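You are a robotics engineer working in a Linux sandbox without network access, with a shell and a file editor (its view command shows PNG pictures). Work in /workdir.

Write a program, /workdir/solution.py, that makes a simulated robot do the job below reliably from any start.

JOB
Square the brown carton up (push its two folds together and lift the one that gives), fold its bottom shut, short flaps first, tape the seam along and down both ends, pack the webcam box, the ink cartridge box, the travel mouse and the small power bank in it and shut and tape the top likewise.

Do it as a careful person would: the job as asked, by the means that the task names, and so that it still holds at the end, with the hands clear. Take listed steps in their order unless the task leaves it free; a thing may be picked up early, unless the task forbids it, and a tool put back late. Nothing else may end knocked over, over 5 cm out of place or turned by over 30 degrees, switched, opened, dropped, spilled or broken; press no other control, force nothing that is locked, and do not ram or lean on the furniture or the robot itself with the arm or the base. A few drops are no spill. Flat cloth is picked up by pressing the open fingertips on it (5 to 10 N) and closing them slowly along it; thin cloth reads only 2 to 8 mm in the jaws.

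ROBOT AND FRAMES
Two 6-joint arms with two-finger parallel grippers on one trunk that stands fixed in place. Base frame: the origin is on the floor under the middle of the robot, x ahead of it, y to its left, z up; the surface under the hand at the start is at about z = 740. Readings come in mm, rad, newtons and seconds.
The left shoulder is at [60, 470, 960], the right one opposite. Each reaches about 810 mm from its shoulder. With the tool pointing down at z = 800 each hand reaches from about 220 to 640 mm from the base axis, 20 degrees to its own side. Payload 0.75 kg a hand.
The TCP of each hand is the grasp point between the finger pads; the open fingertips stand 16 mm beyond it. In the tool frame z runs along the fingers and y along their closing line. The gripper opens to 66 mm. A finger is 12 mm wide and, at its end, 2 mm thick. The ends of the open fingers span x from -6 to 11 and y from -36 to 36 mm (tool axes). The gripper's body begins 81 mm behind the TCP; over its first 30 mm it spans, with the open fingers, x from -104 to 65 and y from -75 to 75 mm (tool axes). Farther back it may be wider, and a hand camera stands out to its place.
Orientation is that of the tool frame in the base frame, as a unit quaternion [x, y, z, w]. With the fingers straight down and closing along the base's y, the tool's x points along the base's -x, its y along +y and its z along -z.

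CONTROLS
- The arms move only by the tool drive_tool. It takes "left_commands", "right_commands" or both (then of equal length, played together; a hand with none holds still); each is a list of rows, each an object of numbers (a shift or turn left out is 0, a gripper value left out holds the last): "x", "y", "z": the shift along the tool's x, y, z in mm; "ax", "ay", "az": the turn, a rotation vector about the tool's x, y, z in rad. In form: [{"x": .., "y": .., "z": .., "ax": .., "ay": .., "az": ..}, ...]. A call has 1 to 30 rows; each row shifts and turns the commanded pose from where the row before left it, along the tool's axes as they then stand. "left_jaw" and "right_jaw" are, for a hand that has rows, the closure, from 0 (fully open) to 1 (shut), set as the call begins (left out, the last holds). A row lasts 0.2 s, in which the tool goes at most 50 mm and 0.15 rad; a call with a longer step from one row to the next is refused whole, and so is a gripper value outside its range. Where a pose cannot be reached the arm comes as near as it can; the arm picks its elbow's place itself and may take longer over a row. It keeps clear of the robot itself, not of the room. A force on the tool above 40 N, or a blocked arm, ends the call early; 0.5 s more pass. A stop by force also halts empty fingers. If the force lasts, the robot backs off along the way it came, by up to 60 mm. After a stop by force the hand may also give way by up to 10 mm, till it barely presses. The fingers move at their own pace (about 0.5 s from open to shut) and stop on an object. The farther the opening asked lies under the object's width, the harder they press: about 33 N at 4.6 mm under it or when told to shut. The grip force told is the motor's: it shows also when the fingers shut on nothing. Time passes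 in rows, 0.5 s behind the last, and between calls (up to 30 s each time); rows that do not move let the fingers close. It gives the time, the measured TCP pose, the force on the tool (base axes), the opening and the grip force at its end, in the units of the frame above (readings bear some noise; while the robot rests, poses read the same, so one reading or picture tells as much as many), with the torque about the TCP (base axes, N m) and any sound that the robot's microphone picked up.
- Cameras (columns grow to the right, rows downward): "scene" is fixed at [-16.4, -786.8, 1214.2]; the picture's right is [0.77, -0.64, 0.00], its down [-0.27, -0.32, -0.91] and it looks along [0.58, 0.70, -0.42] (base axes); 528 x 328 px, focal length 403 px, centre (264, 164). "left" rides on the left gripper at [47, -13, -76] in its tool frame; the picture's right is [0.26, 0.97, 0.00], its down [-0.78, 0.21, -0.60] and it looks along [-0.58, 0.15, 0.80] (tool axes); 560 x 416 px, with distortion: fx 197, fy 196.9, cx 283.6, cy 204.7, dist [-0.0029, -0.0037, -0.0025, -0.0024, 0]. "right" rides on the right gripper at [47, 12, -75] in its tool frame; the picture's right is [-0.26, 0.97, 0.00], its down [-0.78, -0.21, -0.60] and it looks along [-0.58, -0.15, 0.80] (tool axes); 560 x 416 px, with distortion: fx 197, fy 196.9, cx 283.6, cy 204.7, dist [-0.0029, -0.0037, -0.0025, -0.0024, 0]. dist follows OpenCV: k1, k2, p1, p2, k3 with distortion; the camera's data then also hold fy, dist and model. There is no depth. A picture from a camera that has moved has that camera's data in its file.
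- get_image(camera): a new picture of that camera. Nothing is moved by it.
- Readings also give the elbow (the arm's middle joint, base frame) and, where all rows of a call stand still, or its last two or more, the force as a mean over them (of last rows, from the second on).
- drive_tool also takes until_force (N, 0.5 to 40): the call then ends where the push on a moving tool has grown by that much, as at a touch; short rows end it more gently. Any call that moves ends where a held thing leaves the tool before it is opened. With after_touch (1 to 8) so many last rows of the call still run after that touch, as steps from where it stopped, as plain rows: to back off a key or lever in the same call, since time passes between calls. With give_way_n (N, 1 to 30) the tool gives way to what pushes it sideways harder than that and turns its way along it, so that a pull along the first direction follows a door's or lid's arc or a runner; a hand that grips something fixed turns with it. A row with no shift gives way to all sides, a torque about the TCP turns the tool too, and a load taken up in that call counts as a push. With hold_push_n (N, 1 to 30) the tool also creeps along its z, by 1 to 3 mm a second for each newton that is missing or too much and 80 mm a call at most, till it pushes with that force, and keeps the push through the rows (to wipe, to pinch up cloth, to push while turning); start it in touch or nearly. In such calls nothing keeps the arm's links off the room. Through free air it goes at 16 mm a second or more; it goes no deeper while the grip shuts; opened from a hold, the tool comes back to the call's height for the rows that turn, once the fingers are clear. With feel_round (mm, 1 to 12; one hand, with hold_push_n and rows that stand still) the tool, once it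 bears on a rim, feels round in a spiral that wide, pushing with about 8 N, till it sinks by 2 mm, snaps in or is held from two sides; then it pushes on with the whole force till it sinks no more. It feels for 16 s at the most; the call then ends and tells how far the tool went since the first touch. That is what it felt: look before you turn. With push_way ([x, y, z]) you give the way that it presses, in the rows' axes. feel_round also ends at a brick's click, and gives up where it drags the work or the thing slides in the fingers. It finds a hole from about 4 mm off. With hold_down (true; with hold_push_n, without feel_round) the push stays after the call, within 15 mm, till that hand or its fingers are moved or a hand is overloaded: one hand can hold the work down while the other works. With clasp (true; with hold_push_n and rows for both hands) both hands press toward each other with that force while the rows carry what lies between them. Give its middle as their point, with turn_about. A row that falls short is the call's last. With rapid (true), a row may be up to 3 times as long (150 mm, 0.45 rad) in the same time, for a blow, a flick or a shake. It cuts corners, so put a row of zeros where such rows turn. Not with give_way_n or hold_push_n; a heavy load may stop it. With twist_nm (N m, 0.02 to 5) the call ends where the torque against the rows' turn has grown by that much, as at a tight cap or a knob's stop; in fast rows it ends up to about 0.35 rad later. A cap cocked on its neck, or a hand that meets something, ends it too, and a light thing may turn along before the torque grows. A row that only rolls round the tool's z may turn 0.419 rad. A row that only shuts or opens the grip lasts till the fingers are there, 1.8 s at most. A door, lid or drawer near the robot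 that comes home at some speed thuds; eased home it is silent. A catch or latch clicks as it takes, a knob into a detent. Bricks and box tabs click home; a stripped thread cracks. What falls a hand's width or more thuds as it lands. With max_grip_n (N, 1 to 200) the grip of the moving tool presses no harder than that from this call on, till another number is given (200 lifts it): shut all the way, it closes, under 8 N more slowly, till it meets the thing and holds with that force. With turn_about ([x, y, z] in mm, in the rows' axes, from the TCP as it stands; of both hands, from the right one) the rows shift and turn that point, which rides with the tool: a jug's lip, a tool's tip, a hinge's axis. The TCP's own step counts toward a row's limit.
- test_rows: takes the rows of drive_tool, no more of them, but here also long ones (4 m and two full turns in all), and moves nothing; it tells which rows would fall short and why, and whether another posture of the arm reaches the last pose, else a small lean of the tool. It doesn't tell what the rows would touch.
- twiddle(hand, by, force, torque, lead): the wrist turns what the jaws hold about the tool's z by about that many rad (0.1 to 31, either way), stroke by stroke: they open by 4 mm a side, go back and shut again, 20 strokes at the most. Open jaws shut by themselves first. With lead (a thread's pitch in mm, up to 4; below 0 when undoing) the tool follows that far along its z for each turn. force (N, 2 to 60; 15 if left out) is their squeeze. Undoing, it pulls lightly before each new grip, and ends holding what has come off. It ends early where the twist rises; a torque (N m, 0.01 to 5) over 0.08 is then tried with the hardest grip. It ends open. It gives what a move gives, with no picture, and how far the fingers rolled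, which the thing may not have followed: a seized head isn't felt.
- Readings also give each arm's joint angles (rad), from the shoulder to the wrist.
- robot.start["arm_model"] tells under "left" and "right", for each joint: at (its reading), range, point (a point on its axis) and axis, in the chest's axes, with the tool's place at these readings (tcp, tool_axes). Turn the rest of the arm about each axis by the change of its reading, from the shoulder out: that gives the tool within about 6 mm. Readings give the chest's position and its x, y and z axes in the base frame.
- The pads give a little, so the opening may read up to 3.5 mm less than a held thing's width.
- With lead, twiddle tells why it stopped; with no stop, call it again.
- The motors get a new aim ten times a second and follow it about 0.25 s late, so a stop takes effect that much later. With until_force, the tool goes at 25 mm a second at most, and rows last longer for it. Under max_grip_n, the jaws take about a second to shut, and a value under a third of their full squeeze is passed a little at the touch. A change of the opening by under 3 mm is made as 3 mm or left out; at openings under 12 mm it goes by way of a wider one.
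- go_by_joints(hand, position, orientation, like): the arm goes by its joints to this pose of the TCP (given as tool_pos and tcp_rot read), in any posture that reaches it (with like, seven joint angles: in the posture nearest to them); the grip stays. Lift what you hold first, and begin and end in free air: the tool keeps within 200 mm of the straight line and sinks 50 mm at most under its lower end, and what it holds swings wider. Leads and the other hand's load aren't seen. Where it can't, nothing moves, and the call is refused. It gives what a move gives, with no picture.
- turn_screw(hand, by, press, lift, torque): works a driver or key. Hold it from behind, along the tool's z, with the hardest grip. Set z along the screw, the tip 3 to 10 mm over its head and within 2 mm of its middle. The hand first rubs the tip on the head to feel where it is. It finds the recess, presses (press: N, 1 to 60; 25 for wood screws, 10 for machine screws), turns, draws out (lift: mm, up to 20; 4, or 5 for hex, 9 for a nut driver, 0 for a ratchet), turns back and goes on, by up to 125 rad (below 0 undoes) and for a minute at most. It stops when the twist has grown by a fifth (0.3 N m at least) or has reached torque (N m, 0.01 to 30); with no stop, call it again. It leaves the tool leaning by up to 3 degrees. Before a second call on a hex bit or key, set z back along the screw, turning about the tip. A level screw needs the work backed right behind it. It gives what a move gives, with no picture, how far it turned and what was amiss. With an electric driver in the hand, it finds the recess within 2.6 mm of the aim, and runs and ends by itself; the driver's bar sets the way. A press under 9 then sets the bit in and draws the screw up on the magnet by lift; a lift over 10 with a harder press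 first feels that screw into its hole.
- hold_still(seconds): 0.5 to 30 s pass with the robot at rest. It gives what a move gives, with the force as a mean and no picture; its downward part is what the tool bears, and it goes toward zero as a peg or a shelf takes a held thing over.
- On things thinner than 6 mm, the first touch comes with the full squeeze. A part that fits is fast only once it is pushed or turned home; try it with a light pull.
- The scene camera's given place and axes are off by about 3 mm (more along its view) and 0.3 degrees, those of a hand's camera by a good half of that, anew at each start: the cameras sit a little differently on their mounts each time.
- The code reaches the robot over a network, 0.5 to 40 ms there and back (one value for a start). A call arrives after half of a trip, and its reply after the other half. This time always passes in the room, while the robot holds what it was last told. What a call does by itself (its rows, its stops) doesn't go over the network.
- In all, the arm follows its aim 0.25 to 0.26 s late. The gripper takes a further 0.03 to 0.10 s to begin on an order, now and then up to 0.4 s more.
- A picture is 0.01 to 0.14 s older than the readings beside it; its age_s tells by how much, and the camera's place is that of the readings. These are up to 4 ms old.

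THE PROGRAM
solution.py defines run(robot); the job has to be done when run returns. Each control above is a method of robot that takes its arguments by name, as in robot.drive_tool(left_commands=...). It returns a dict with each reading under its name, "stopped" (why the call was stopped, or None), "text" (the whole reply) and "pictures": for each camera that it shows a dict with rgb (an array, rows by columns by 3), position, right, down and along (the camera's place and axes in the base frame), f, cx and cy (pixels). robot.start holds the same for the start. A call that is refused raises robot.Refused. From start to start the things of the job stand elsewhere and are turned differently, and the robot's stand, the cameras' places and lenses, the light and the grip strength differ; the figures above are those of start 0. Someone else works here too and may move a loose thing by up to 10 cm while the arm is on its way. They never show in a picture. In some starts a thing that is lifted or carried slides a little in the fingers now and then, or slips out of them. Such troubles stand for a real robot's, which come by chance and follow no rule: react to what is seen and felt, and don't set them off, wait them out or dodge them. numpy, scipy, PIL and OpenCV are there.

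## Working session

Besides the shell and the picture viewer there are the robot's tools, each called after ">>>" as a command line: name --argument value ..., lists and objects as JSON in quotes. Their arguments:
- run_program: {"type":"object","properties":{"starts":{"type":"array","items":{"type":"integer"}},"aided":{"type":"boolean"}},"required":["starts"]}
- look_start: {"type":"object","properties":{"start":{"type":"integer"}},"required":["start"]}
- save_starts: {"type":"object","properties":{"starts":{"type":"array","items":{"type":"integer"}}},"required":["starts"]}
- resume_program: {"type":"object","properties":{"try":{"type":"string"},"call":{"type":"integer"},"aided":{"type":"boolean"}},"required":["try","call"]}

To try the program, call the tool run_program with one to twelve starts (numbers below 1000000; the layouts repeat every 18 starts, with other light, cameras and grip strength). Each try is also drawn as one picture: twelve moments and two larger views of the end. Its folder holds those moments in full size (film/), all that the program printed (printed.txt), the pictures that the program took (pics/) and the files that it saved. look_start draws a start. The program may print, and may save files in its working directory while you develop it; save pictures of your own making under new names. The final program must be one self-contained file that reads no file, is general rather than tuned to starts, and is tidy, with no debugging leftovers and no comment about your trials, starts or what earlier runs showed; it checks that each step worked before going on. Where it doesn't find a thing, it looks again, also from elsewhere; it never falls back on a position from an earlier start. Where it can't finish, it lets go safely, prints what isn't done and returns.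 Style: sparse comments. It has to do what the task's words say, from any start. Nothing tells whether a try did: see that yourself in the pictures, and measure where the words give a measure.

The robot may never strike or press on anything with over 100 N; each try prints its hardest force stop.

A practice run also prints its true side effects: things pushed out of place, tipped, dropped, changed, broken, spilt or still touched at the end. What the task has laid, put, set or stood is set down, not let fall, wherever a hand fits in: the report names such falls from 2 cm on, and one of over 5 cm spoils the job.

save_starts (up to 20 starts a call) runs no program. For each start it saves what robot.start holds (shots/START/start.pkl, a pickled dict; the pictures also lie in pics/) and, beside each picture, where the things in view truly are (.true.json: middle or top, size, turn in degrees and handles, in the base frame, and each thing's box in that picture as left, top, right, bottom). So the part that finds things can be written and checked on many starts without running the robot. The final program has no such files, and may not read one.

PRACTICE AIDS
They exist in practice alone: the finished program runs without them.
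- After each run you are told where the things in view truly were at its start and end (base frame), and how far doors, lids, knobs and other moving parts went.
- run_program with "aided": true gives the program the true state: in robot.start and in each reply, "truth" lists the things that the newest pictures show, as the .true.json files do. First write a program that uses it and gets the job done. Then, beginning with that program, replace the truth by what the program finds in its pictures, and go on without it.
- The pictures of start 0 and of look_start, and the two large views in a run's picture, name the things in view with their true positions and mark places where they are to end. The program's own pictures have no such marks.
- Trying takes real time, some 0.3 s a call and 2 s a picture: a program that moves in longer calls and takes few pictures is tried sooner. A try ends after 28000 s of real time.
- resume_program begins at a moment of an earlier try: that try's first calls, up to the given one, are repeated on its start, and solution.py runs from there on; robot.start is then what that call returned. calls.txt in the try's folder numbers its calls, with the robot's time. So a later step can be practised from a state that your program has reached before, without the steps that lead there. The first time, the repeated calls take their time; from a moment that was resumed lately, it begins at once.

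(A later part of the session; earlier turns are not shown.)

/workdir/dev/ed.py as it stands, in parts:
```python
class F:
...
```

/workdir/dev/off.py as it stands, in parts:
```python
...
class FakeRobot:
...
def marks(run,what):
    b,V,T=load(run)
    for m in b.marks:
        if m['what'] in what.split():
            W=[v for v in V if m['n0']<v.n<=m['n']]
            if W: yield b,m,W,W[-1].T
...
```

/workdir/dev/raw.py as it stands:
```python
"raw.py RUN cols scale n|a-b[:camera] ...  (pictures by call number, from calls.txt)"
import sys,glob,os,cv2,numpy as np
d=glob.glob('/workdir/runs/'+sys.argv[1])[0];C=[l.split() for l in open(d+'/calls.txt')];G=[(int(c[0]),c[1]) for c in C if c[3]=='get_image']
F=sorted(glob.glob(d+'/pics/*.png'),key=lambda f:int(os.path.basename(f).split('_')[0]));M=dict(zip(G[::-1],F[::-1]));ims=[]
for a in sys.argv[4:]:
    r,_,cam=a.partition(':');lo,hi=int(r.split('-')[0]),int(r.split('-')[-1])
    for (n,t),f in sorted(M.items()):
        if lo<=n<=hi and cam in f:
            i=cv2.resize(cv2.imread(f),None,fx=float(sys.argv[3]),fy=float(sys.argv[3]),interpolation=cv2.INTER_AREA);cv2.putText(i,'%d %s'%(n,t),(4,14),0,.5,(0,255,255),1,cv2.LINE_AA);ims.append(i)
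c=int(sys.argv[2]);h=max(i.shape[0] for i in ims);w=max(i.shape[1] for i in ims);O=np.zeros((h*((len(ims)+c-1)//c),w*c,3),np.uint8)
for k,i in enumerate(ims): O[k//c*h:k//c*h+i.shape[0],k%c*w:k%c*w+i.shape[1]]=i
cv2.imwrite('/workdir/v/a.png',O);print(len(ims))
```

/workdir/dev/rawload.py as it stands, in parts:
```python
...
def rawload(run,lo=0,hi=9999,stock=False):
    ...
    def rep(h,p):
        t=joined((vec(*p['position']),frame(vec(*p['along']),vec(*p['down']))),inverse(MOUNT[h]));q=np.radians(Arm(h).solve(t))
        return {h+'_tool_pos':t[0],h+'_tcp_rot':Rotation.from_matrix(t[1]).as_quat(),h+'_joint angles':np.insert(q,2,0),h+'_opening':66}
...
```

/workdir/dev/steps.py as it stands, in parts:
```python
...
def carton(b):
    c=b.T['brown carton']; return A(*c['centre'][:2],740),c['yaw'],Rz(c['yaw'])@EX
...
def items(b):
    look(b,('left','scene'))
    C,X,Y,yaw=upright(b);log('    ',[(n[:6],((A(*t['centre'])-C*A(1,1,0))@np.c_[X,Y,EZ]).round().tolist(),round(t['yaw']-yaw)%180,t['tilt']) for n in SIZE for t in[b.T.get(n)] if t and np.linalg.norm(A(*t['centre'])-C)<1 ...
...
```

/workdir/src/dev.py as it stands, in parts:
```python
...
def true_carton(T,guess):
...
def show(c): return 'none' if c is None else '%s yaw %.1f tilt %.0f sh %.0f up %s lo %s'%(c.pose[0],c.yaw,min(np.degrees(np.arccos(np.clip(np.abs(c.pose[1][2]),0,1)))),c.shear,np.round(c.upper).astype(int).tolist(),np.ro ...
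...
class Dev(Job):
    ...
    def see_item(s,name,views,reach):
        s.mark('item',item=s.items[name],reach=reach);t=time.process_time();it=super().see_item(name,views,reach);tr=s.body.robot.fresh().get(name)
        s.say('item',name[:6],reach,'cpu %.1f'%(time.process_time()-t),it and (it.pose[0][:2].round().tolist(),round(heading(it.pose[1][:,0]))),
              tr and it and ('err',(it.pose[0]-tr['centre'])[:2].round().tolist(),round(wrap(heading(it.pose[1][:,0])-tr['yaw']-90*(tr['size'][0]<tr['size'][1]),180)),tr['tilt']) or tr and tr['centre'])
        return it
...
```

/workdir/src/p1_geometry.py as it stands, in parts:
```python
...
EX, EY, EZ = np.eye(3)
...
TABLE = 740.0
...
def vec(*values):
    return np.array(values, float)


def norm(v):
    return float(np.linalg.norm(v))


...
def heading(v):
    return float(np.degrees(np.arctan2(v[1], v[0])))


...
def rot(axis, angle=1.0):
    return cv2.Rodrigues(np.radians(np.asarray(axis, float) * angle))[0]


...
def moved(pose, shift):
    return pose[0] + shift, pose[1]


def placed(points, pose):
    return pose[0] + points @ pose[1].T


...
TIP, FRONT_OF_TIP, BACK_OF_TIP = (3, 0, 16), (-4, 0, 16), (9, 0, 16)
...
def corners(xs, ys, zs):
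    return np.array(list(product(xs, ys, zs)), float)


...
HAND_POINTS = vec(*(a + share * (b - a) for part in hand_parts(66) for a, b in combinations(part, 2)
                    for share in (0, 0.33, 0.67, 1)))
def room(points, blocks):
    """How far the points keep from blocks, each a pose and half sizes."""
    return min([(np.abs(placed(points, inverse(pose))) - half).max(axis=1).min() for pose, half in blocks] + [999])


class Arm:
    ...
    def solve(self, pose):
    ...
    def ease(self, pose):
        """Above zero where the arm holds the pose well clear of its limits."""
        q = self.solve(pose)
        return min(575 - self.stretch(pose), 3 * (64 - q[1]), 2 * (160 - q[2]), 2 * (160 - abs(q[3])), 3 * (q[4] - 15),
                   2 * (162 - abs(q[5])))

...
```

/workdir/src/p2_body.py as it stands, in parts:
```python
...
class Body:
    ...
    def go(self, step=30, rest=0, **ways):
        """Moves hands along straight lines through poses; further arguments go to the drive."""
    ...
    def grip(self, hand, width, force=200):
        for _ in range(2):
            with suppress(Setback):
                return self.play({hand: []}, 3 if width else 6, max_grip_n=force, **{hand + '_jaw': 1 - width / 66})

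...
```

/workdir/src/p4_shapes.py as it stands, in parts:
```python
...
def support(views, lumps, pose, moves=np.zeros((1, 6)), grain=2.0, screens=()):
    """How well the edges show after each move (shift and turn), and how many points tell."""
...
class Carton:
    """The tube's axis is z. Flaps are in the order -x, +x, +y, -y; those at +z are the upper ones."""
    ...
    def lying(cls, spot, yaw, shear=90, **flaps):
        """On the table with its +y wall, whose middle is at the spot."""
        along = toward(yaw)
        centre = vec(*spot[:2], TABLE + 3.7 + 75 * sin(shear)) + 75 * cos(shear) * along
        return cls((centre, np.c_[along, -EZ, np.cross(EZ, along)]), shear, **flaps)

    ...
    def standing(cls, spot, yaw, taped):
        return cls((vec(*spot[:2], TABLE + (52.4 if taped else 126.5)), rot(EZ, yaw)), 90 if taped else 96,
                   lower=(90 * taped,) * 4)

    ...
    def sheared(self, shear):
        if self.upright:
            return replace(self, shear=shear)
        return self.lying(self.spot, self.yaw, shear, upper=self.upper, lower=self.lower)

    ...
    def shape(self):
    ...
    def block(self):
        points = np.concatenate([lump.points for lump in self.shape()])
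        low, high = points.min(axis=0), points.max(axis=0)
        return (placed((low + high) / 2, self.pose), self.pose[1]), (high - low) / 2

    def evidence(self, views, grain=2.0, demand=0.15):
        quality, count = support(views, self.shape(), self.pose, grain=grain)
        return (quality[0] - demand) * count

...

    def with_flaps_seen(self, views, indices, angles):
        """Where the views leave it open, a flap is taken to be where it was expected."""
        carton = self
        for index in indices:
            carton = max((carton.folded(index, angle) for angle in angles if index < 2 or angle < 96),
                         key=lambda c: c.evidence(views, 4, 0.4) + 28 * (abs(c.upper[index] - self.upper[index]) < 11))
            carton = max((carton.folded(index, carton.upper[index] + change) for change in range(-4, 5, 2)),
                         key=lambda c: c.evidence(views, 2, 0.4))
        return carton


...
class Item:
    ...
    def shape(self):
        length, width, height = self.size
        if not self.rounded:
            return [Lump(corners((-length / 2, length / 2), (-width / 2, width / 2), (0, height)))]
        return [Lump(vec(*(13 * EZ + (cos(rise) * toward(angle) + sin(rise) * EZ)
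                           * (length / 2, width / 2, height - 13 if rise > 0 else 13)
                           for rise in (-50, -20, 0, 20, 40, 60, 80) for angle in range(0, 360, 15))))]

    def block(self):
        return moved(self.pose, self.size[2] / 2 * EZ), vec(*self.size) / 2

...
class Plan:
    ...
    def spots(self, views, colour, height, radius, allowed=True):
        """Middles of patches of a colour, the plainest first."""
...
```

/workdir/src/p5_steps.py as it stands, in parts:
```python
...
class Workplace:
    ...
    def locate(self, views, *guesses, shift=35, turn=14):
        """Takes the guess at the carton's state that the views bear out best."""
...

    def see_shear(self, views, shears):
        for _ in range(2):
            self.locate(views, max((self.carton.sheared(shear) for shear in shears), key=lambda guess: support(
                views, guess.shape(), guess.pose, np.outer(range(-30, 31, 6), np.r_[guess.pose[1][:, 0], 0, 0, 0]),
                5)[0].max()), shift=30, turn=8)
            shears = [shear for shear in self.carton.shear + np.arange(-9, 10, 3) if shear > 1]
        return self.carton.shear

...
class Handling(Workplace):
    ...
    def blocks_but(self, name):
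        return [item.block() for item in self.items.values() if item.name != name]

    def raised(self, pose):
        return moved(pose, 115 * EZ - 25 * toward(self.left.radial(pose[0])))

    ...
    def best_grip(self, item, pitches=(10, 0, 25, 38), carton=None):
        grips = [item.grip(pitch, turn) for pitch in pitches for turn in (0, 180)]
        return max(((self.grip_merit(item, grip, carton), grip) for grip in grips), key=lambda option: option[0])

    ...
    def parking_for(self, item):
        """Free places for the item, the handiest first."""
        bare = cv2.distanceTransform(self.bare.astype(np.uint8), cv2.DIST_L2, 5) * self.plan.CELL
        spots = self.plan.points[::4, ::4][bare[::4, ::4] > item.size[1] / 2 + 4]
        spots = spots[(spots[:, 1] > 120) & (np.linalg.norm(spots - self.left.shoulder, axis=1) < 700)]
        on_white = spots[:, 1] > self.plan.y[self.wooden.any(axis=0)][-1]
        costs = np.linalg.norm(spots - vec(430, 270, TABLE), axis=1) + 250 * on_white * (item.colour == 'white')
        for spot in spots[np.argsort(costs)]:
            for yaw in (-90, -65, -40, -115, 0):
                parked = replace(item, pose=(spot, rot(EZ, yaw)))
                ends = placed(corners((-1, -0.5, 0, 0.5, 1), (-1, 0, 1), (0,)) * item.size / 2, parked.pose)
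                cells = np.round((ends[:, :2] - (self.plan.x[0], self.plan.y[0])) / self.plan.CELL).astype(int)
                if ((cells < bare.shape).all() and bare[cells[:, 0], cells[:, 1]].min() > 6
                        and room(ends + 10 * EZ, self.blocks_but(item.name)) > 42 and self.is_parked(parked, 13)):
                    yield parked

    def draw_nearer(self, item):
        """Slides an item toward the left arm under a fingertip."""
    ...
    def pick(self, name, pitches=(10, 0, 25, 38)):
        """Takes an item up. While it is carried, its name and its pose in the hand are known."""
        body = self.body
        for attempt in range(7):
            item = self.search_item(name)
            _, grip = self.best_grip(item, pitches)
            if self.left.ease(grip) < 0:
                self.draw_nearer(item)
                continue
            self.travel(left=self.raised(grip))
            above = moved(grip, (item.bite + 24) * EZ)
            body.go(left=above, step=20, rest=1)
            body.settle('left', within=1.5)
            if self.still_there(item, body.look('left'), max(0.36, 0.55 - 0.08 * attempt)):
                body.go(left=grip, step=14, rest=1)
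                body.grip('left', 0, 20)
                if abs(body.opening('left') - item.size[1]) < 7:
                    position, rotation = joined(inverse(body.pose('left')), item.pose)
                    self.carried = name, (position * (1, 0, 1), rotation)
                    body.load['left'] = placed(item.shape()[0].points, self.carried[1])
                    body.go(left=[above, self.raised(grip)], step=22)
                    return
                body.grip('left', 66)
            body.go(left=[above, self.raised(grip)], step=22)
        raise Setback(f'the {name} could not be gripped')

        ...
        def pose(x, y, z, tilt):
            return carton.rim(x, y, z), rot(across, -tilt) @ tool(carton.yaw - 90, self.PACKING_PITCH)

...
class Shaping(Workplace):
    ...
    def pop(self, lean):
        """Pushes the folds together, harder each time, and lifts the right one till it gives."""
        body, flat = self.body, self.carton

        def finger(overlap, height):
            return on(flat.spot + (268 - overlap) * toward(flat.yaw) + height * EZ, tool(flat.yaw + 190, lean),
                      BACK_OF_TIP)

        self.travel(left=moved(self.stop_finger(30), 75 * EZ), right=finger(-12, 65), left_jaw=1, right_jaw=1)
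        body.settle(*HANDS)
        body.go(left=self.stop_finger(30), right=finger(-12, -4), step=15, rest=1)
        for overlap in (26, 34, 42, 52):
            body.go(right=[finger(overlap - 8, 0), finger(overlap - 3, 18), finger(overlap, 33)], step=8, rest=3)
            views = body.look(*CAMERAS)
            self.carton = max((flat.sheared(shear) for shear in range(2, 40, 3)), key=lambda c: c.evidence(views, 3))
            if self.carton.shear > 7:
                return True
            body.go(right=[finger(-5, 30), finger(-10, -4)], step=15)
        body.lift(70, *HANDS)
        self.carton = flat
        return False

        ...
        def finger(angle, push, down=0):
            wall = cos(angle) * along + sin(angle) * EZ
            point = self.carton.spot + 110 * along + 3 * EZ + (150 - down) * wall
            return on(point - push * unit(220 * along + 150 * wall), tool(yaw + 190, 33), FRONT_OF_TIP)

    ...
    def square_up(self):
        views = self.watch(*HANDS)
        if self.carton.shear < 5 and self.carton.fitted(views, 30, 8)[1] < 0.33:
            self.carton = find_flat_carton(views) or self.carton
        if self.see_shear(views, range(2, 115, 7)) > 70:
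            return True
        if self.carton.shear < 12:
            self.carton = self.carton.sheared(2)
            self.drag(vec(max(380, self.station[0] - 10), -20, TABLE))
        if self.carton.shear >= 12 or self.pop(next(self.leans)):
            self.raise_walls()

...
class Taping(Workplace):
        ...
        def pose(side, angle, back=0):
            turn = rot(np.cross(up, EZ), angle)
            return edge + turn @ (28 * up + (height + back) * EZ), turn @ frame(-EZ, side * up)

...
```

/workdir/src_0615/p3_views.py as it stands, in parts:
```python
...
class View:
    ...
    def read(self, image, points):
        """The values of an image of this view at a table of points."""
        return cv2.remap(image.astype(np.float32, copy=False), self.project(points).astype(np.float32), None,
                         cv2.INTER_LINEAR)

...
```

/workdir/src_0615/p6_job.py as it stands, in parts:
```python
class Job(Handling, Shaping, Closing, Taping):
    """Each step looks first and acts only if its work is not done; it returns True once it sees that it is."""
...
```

```bash
cd /workdir && export OMP_NUM_THREADS=1 OPENBLAS_NUM_THREADS=1 && cat > /tmp/e1.py <<'EOF'
exec(open('dev/ed.py').read())
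with F('src/p5_steps.py') as f:
    f.rep('''        for overlap in (26, 34, 42, 52):
            body.go(right=[finger(overlap - 8, 0), finger(overlap - 3, 18), finger(overlap, 33)], step=8, rest=3)
''','''        level = placed(vec(*BACK_OF_TIP), body.pose('right'))[2] - TABLE + 2.5
        for overlap in (30, 38, 46, 55):
            body.go(right=[finger(-10, level), finger(overlap - 8, level), finger(overlap - 3, 18), finger(overlap, 33)],
                    step=8, rest=3)
''')
    f.rep('''            self.locate(views, max((self.carton.sheared(shear) for shear in shears), key=lambda guess: support(
                views, guess.shape(), guess.pose, np.outer(range(-30, 31, 6), np.r_[guess.pose[1][:, 0], 0, 0, 0]),
                5)[0].max()), shift=30, turn=8)
            shears = [shear for shear in self.carton.shear + np.arange(-9, 10, 3) if shear > 1]
''','''            guesses = [self.carton.sheared(shear).shifted(views, reach) for shear in shears]
            guesses.sort(key=lambda guess: -guess.evidence(views, 5))
            self.locate(views, *guesses[:3], shift=18, turn=8)
            shears, reach = [shear for shear in self.carton.shear + np.arange(-9, 10, 3) if shear > 1], 12
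''')
    f.rep('def see_shear(self, views, shears):','def see_shear(self, views, shears, reach=30):')
    f.rep("self.see_shear(views, range(2, 115, 7)) > 70","self.see_shear(views, range(2, 115, 7), 110) > 70")
with F('src/p4_shapes.py') as f:
    f.rep('''    def with_flaps_seen(''','''    def shifted(self, views, reach):
        """Roughly where it shows best, within that reach along its length and half of it across."""
        shifts = corners(np.arange(-reach, reach + 1, 6), np.arange(-reach, reach + 1, 12) / 2, (0,))
        shifts = shifts @ rot(EZ, self.yaw).T
        scores = support(views, self.shape(), self.pose, np.c_[shifts, 0 * shifts], 5)[0]
        return replace(self, pose=moved(self.pose, shifts[scores.argmax()]))

    def with_flaps_seen(''')
EOF
python /tmp/e1.py; cat > /tmp/a.py <<'EOF'
exec(open('/workdir/dev/rawload.py').read())
j,V=rawload('091_start112',120,170)
G={n0:[v for v in V if v.n0==n0] for n0 in sorted({v.n0 for v in V})}
for n0,W in G.items():
    for st in ((385,-20),(385,20)):
        j.carton=Carton.lying(st,-87,93);t=time.process_time()
        try: j.see_shear(W,range(2,115,7),110);print(n0,show(j.carton),j.carton.spot,'q %.2f'%QUAL[0],'cpu %.1f'%(time.process_time()-t))
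        except Setback as e: print(n0,e,QUAL)
EOF
python /tmp/a.py
```

```text
122 [384.5 -15.9 818.7] yaw -87.1 tilt 0 sh 89 up [0, 0, 0, 0] lo [0, 0, 0, 0] [384.5 -14.6 740. ] q 0.33 cpu 3.5
122 [384.5 -15.9 818.7] yaw -87.6 tilt 0 sh 89 up [0, 0, 0, 0] lo [0, 0, 0, 0] [384.4 -14.6 740. ] q 0.32 cpu 3.4
134 [391.8 -95.9 818.5] yaw -87.1 tilt 0 sh 86 up [0, 0, 0, 0] lo [0, 0, 0, 0] [391.5 -90.6 740. ] q 0.46 cpu 3.1
134 [391.7 -95.3 818.5] yaw -87.3 tilt 0 sh 86 up [0, 0, 0, 0] lo [0, 0, 0, 0] [391.4 -90.  740. ] q 0.45 cpu 3.0
143 [392.  -95.4 818.5] yaw -87.1 tilt 0 sh 86 up [0, 0, 0, 0] lo [0, 0, 0, 0] [391.7 -90.1 740. ] q 0.45 cpu 3.0
143 [391.7 -94.8 818.5] yaw -87.2 tilt 0 sh 86 up [0, 0, 0, 0] lo [0, 0, 0, 0] [391.4 -89.6 740. ] q 0.46 cpu 2.8
152 [392.1 -95.4 818.5] yaw -87.2 tilt 0 sh 86 up [0, 0, 0, 0] lo [0, 0, 0, 0] [391.9 -90.1 740. ] q 0.46 cpu 2.9
152 [391.8 -95.4 818.5] yaw -87.2 tilt 0 sh 86 up [0, 0, 0, 0] lo [0, 0, 0, 0] [391.6 -90.2 740. ] q 0.47 cpu 2.8
161 [391.7 -95.8 818.5] yaw -87.3 tilt 0 sh 86 up [0, 0, 0, 0] lo [0, 0, 0, 0] [391.5 -90.6 740. ] q 0.46 cpu 2.7
161 [391.9 -95.7 818.5] yaw -87.4 tilt 0 sh 86 up [0, 0, 0, 0] lo [0, 0, 0, 0] [391.6 -90.5 740. ] q 0.46 cpu 2.7
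```

```bash
cd /workdir && export OMP_NUM_THREADS=1 OPENBLAS_NUM_THREADS=1 && cat > /tmp/a.py <<'EOF'
exec(open('/workdir/dev/rawload.py').read())
j,V=rawload('091_start109',70,500,True);G={v.n:v for v in V}
ink,web,mouse,bank=j.items
j.carton=Carton.standing(j.station+10*EY,-28,True);j.locate([G[407],G[408],G[409]]);print(show(j.carton))
for name,n,p in ((bank,74,(300,290)),(mouse,92,(540,340)),(web,118,(590,200)),(ink,411,(430,290))):
    j.items[name]=replace(j.items[name],pose=(vec(*p,740),np.eye(3)));it=j.see_item(name,[G[n]],200);print(name,it and (it.pose[0],heading(it.pose[1][:,0]),it.size))
def rep(it):
    for pitch in (10,0,25,38):
        for turn in (0,180):
            g=it.grip(pitch,turn);P=placed(HAND_POINTS,g)
            print(pitch,turn,'ease %.0f %.0f'%(j.left.ease(g),j.left.ease(j.raised(g))),'room',[round(room(P,[b])) for b in j.blocks_but(it.name)],'carton %.0f'%room(P,[j.carton.block()]),j.left.solve(g).round())
rep(j.items[ink])
for n in (420,428,435): it=j.see_item(ink,[G[n]],140);print(n,it.pose[0],heading(it.pose[1][:,0]),j.best_grip(it)[0])
EOF
python /tmp/a.py
cat > dev/m14.py <<'EOF'
exec(open('/workdir/dev/off.py').read())
for d in sorted(glob.glob('/workdir/runs/'+sys.argv[1])):
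    o=[]
    for b,m,W,T in marks(d.split('/')[-1],'shear'):
        j=Job(FakeRobot(b.reply));j.carton=m['carton'];a=m['args'];t=time.process_time()
        if len(a)==1 and list(a[0])[-1]>110: a=a+(110,)
        try: j.see_shear(W,*a)
        except Setback: o.append('FAIL');continue
        tr=true_carton(T,j.carton);o.append('%.0f/%.0f e%.0f'%(j.carton.shear,tr.shear,norm((j.carton.pose[0]-tr.pose[0])[:2])) if tr else '-')
    print(d[-2:],', '.join(o))
EOF
timeout 500 python dev/m14.py '085*'
```

```text
[394.9 -38.7 792.4] yaw -32.7 tilt 0 sh 90 up [0, 0, 0, 0] lo [90, 90, 90, 90]
small power bank (array([272.2, 287.3, 740. ]), 90.74983873940472, (98, 44, 23))
travel mouse (array([525.9, 345.8, 740. ]), -31.09075859962526, (94, 55, 33))
webcam box (array([588.7, 187.8, 740. ]), 0.29856470691705594, (85, 52, 50))
ink cartridge box (array([430.2, 273.1, 740. ]), -8.608523189956248, (90, 36, 48))
10 0 ease 57 99 room [89, 38, 82] carton 119 [ 29.  27. 110.  -6.  34.  26.]
10 180 ease -4 -2 room [55, 32, 101] carton 126 [  27.   34.   96.    4.   59. -164.]
0 0 ease 96 114 room [80, 36, 94] carton 124 [ 28.  30. 103.  -0.  47.  19.]
0 180 ease 3 3 room [67, 36, 94] carton 122 [  28.   29.  104.    0.   46. -160.]
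25 0 ease 2 53 room [89, 37, 61] carton 112 [ 32.  24. 120. -38.  16.  59.]
25 180 ease -9 -6 room [41, 30, 109] carton 132 [  25.   42.   83.    7.   78. -166.]
38 0 ease 7 16 room [88, 36, 51] carton 107 [  34.   25.  127. -115.   17.  137.]
38 180 ease -10 -7 room [30, 28, 102] carton 138 [  24.   51.   72.    9.   94. -167.]
420 [396.9 268.5 740. ] -10.449846889525128 40
428 [357.  298.7 740. ] -5.583651649300973 40
435 [341.8 320.1 740. ] -5.631196120107588 40
54 2/2 e3, 89/90 e3, 86/85 e2, 102/101 e4, 93/93 e4, 87/92 e4, 93/93 e3, 90/93 e4
56 2/2 e1, 86/88 e2, 86/86 e1, 99/99 e1, 90/93 e3
57 2/2 e0, 89/89 e4, 86/85 e3, 102/102 e3, 93/93 e3
59 2/2 e3, 90/91 e3, 86/86 e3, 99/99 e2, 93/93 e3
60 2/2 e5, 90/91 e6, 83/85 e4, 99/99 e4, 90/92 e6
63 2/2 e3, 90/89 e3, 86/85 e2, 102/101 e1, 93/93 e3
67 2/2 e6, 86/87 e5, 86/84 e5, 102/101 e5, 93/93 e7
68 2/2 e4, 90/89 e4, 83/85 e3, 99/101 e2, 90/93 e2, 93/93 e2, 90/92 e1, 93/93 e1, 93/93 e2, 90/93 e1, 90/92 e1
71 2/2 e1, 86/89 e1, 83/85 e1, 99/100 e0, 93/93 e1
73 2/2 e2, 89/88 e4, 83/84 e2, 102/102 e2, 90/91 e2
76 5/2 e5, 5/2 e4, 90/89 e6, 86/86 e4, 102/101 e5, 90/93 e5
82 2/2 e4, 89/89 e2, 82/84 e6, 102/104 e5, 93/93 e3, 90/93 e7
```

```bash
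cd /workdir && export OMP_NUM_THREADS=1 OPENBLAS_NUM_THREADS=1 && cat > /tmp/e1.py <<'EOF'
exec(open('dev/ed.py').read())
with F('src/p5_steps.py') as f:
    f.rep('''            if self.left.ease(grip) < 0:
                self.draw_nearer(item)''','''            if self.left.ease(grip) < 0 and norm((item.pose[0] - self.left.shoulder)[:2]) > 545:
                self.draw_nearer(item)''')
    f.rep('''        costs = np.linalg.norm(spots - vec(430, 270, TABLE), axis=1) + 250 * on_white * (item.colour == 'white')
''','''        at_edge = spots[:, 0] < self.plan.x[self.wooden.any(axis=1)][0] + 60
        costs = np.linalg.norm(spots - vec(430, 270, TABLE), axis=1) + 250 * on_white * (item.colour == 'white')
        costs += 150 * at_edge
''')
EOF
python /tmp/e1.py; awk '$1>655{printf "%s:%s:%s ", $1,$2,substr($4,1,1)}' runs/091_start110/calls.txt | cut -c1-2400; python dev/raw.py 091_start110 5 0.5 660-860:scene
```

```text
656:940.7:g 657:940.8:g 658:942.4:d 659:943.3:d 660:944.2:d 661:944.2:g 662:944.3:g 663:946.0:d 664:946.9:d 665:947.8:d 666:949.4:d 667:951.3:d 668:953.4:d 669:956.8:d 670:958.9:d 671:961.6:d 672:963.0:d 673:964.3:d 674:965.7:d 675:969.8:d 676:971.1:d 677:975.3:d 678:976.6:d 679:978.0:d 680:981.7:d 681:981.7:g 682:981.8:g 683:981.8:g 684:986.2:d 685:986.2:g 686:986.2:g 687:986.3:g 688:987.7:d 689:987.7:g 690:987.7:g 691:987.8:g 692:992.9:d 693:994.2:d 694:995.2:d 695:996.1:d 696:997.6:d 697:1000.0:d 698:1002.3:d 699:1006.1:d 700:1006.1:g 701:1006.1:g 702:1006.2:g 703:1010.6:d 704:1011.9:d 705:1012.9:d 706:1013.8:d 707:1015.5:d 708:1017.5:d 709:1019.8:d 710:1023.6:d 711:1023.6:g 712:1023.6:g 713:1023.7:g 714:1026.9:d 715:1027.8:d 716:1028.7:d 717:1030.9:d 718:1032.2:d 719:1032.2:g 720:1032.3:g 721:1032.3:g 722:1036.1:d 723:1036.2:g 724:1036.2:g 725:1041.9:d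 726:1043.0:d 727:1043.9:d 728:1044.0:g 729:1044.0:g 730:1045.4:d 731:1046.3:d 732:1047.3:d 733:1048.8:d 734:1049.7:d 735:1053.3:d 736:1056.6:d 737:1059.9:d 738:1064.1:d 739:1068.2:d 740:1069.6:d 741:1070.9:d 742:1074.8:d 743:1074.9:g 744:1074.9:g 745:1075.0:g 746:1078.5:d 747:1078.5:g 748:1078.5:g 749:1078.6:g 750:1080.0:d 751:1080.0:g 752:1080.0:g 753:1080.0:g 754:1085.2:d 755:1086.5:d 756:1087.4:d 757:1088.3:d 758:1089.9:d 759:1092.2:d 760:1094.5:d 761:1098.3:d 762:1098.3:g 763:1098.4:g 764:1098.4:g 765:1102.8:d 766:1104.1:d 767:1105.1:d 768:1106.0:d 769:1107.8:d 770:1110.1:d 771:1112.4:d 772:1116.2:d 773:1116.2:g 774:1116.2:g 775:1116.3:g 776:1119.5:d 777:1120.4:d 778:1121.4:d 779:1123.5:d 780:1124.8:d 781:1124.8:g 782:1124.9:g 783:1124.9:g 784:1128.6:d 785:1128.6:g 786:1128.6:g 787:1132.9:d 788:1134.1:d 789:1135.0:d 790:1135.0:g 791:1135.1:g 792:1136.5:d 793:1138.0:d 794:1138.9:d 795:1140.9:d 796:1144.2:d 797:1147.6:d 798:1151.1:d 799:1155.6:d 800:1157.0:d 801:1158.3:d 802:1162.1:d 803:1162.1:g 804:1162.1:g 805:1162.2:g 806:1165.7:d 807:1165.7:g 808:1165.8:g 809:1165.8:g 810:1167.4:d 811:1167.4:g 812:1167.5:g 813:1167.5:g 814:1172.7:d 815:1174.0:d 816:1175.0:d 817:1176.0:d 818:1177.7:d 819:1180.0:d 820:1182.4:d 821:1186.1:d 822:1186.1:g 823:1186.2:g 824:1186.2:g 825:1190.6:d 826:1192.0:d 827:1193.1:d 828:1194.0:d 829:1195.8:d 830:1197.3:d 831:1199.6:d 832:1203.4:d 833:1203.4:g 834:1203.4:g 835:1203.5:g 836:1206.4:d 837:1207.3:d 838:1208.3:d 839:1210.4:d 840:1211.8:d 841:1211.8:g 842:1211.8:g 843:1211.8
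25
```

View /workdir/v/a.png

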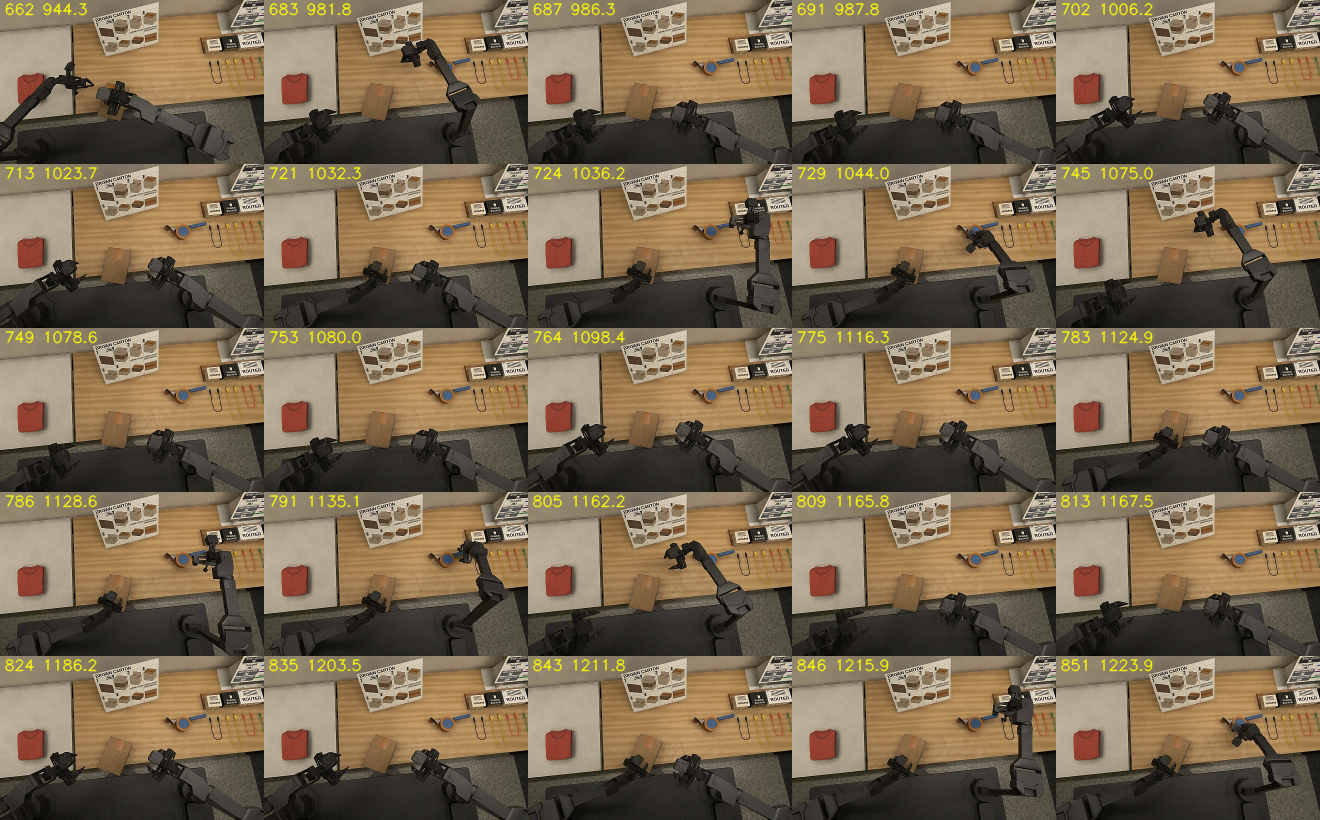

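```bash
cd /workdir; ls; wc -l src/*.py; cat src/p5_steps.py | sed -n '1,140p'
```

```text
dev
final_091.py
pics
runs
shots
solution.py
src
src_0200
src_0300
src_0500
src_0615
start0
v
     4 src/build.py
   170 src/dev.py
     3 src/e.py
     8 src/mk.py
   220 src/p1_geometry.py
   149 src/p2_body.py
   151 src/p3_views.py
   396 src/p4_shapes.py
  1002 src/p5_steps.py
    82 src/p6_job.py
    16 src/x1.py
    19 src/x2.py
    13 src/x3.py
  2233 total


# ---------------------------------------------------------------- the steps

SURVEY = ((300, 400, 1120, -45, 45, 0), (330, 470, 1100, 0, 14, 0), (300, 190, 1100, -5, 24, 0),
          (400, 260, 1100, -20, 8, 75), (420, 150, 1050, -40, 20, 0), (420, 200, 1070, -55, 22, -75),
          (480, 380, 1080, -90, 35, 0), (330, 300, 1100, -15, 8, 0), (400, 260, 1020, -35, 48, 0))
CAMERAS = HANDS + ('scene',)
ASIDE = {'left': (vec(330, 400, 1050), tool(-15, 10)), 'right': (vec(400, -400, 1080), tool(20))}


class Workplace:
    """Knows where things are and looks for them."""

    def __init__(self, robot):
        self.body = Body(robot)
        self.left, self.right = self.body.arms.values()
        self.plan = Plan()
        self.carton = self.sighted = self.station = self.bare = self.wooden = self.backdrop = None
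        self.gun = self.gun_home = self.held = self.carried = self.handled = None
        self.items, self.packed, self.doubts = {}, set(), []
        self.leans = cycle((33, 28, 38, 30, 36))

    def survey(self):
        views = self.body.look('scene')
        for x, y, z, azimuth, lean, roll in SURVEY:
            self.body.travel(left=(vec(x, y, z), tool(azimuth, lean, roll)), left_jaw=0, right_jaw=0,
                             right=(vec(x, -y - 50, z), tool(-azimuth, lean, -roll)))
            views += self.body.look(*HANDS)
        views += self.body.look('scene')
        points = calibrate(self.body, views)
        self.backdrop = points[(points[:, 0] > 540) & (points[:, 2] > TABLE + 60)]
        self.take_stock(views)
        return True

    def take_stock(self, views):
        balance(self.body, views)
        front, left, self.bare = map_table(views, self.plan)
        self.wooden = (self.plan.points[..., 0] > front) & (self.plan.points[..., 1] < left)
        self.station = vec(max(375, front + 100), -30, TABLE)
        self.items = {item.name: find_item(views, [(item, 1)], self.plan, self.wooden) for item in ITEMS}
        self.carton, (self.gun, quality) = find_flat_carton(views), find_gun(views, self.plan)
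        if quality < 0.25 or None in [self.carton, *self.items.values()]:
            raise Setback('not all things are found')
        for item in self.items.values():
            self.bare |= self.wooden & (np.linalg.norm(self.plan.points - item.pose[0], axis=2) < 80)

    def travel(self, **ways):
        self.body.obstacles = [self.carton.block()]
        self.body.travel(**ways)

    def watch(self, *hands):
        """Takes hands back to where they see the carton, and gives all cameras' views."""
        self.travel(**{hand: self.body.arms[hand].gaze(self.carton.pose[0], 430, 35) for hand in hands},
                    **{hand + '_jaw': 0 for hand in hands})
        return self.body.look(*CAMERAS)

    def locate(self, views, *guesses, shift=35, turn=14):
        """Takes the guess at the carton's state that the views bear out best."""
        for widening in (1, 3):
            found = [guess.fitted(views, widening * shift, widening * turn) for guess in guesses or [self.carton]]
            carton, quality = max(found, key=lambda result: result[0].evidence(views))
            if quality > 0.27:
                self.carton = carton
                return carton
        raise Setback('the carton is not as expected')

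    def see_shear(self, views, shears, reach=30):
        for _ in range(2):
            guesses = [self.carton.sheared(shear).shifted(views, reach) for shear in shears]
            guesses.sort(key=lambda guess: -guess.evidence(views, 5))
            self.locate(views, *guesses[:3], shift=18, turn=8)
            shears, reach = [shear for shear in self.carton.shear + np.arange(-9, 10, 3) if shear > 1], 12
        return self.carton.shear

    def see_flaps(self, views, indices, angles=range(-10, 103, 7)):
        self.locate(views)
        self.carton = self.carton.with_flaps_seen(views, indices, angles)
        self.locate(views, shift=6, turn=3)
        return min(self.carton.upper[index] for index in indices)

    def at_station(self, taped):
        """While it is being packed, the carton stands nearer to the left arm."""
        packing = taped and len(self.packed) < len(self.items)
        return Carton.standing(self.station + (10 if packing else -30) * EY, -28, taped)

    def clasp(self, spot, yaw, angle=0, gap=0, force=0, height=0, lift=0):
        """Fingertips on the long walls of the carton, which is tipped to the right by the angle."""
        away = toward(yaw - 90)
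        normal, up = cos(angle) * away - sin(angle) * EZ, sin(angle) * away + cos(angle) * EZ
        height = height or self.carton.pose[0][2] - TABLE + 24
        point = spot + (76.5 - 1.5 * min(angle, 60)) * away + height * up + lift * EZ
        left, right = point - (153 + gap) * normal - 8 * up, point + gap * normal
        lean = np.interp(angle, (0, 45, 68, 86), (55, 78, 78, 56))
        skew = np.clip((self.left.stretch(on(left, tool(yaw - 90, 45))) - 562) / 2.2, 0, 40)
        fingers = tool(yaw - 90 + skew, 45)[:, 2]
        return {'left': self.left.bearing(on(left, frame(fingers, np.cross(away, fingers))), force * normal, left),
                'right': self.right.bearing(on(right, tool(min(90, 120 + yaw), lean), FRONT_OF_TIP), -force * normal,
                                            right)}

    def through(self, *stages, **options):
        self.body.go(**{hand: [stage[hand] for stage in stages] for hand in HANDS}, **options)

    def slide(self, spot, yaw):
        """Clasps the standing carton and slides it to a place, where it stays clasped."""
        start = self.carton
        self.travel(**self.clasp(start.spot, start.yaw, gap=50, lift=80), left_jaw=0, right_jaw=1)
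        self.through(self.clasp(start.spot, start.yaw, gap=14), rest=1)
        self.body.settle(*HANDS)
        self.through(self.clasp(start.spot, start.yaw, force=6), step=8, rest=1)
        self.through(self.clasp((start.spot + spot) / 2, (start.yaw + yaw) / 2, force=6),
                     self.clasp(spot, yaw, force=6), step=12, rest=1)

    def recentre(self, within=20):
        """Brings the standing carton back to where both arms reach it well."""
        goal = self.at_station(bool(self.carton.lower[0]))
        for _ in range(2):
            start = self.carton
            shift, turn = goal.spot - start.spot, goal.yaw - start.yaw
            if norm(shift) < within and abs(turn) < within / 3.5:
                break
            self.slide(goal.spot + 5 * unit(shift), goal.yaw)
            self.through(self.clasp(goal.spot, goal.yaw, gap=14), self.clasp(goal.spot, goal.yaw, gap=50, lift=80),
                         step=15)
            self.carton = replace(start, pose=goal.pose)
            self.locate(self.watch(*HANDS))
            within *= 1.4

    def see_item(self, name, views, reach):
        item = self.items[name]
        fits = [(lying, weight, *fit(views, lying.shape(), item.pose, sliding(20, 15)))
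                for lying, weight in item.attitudes()]
        lying, _, pose, quality = max(fits, key=lambda found: found[1] * found[3])
        near = cv2.morphologyEx((self.bare | self.wooden).astype(np.uint8), cv2.MORPH_CLOSE, np.ones((15, 15))) > 0
        near &= np.linalg.norm(self.plan.points - item.pose[0], axis=2) < reach
        if self.carton.upright:
            near &= (np.abs(placed(self.plan.points, inverse(self.carton.pose))[..., :2]) > (120, 85)).any(axis=2)
        seen = replace(lying, pose=pose) if quality > 0.5 else find_item(views, item.attitudes(), self.plan, near, 0.42)
        if seen is None and item.colour == 'white':
            seen = find_outline(views, item.attitudes(), self.plan, near)
```

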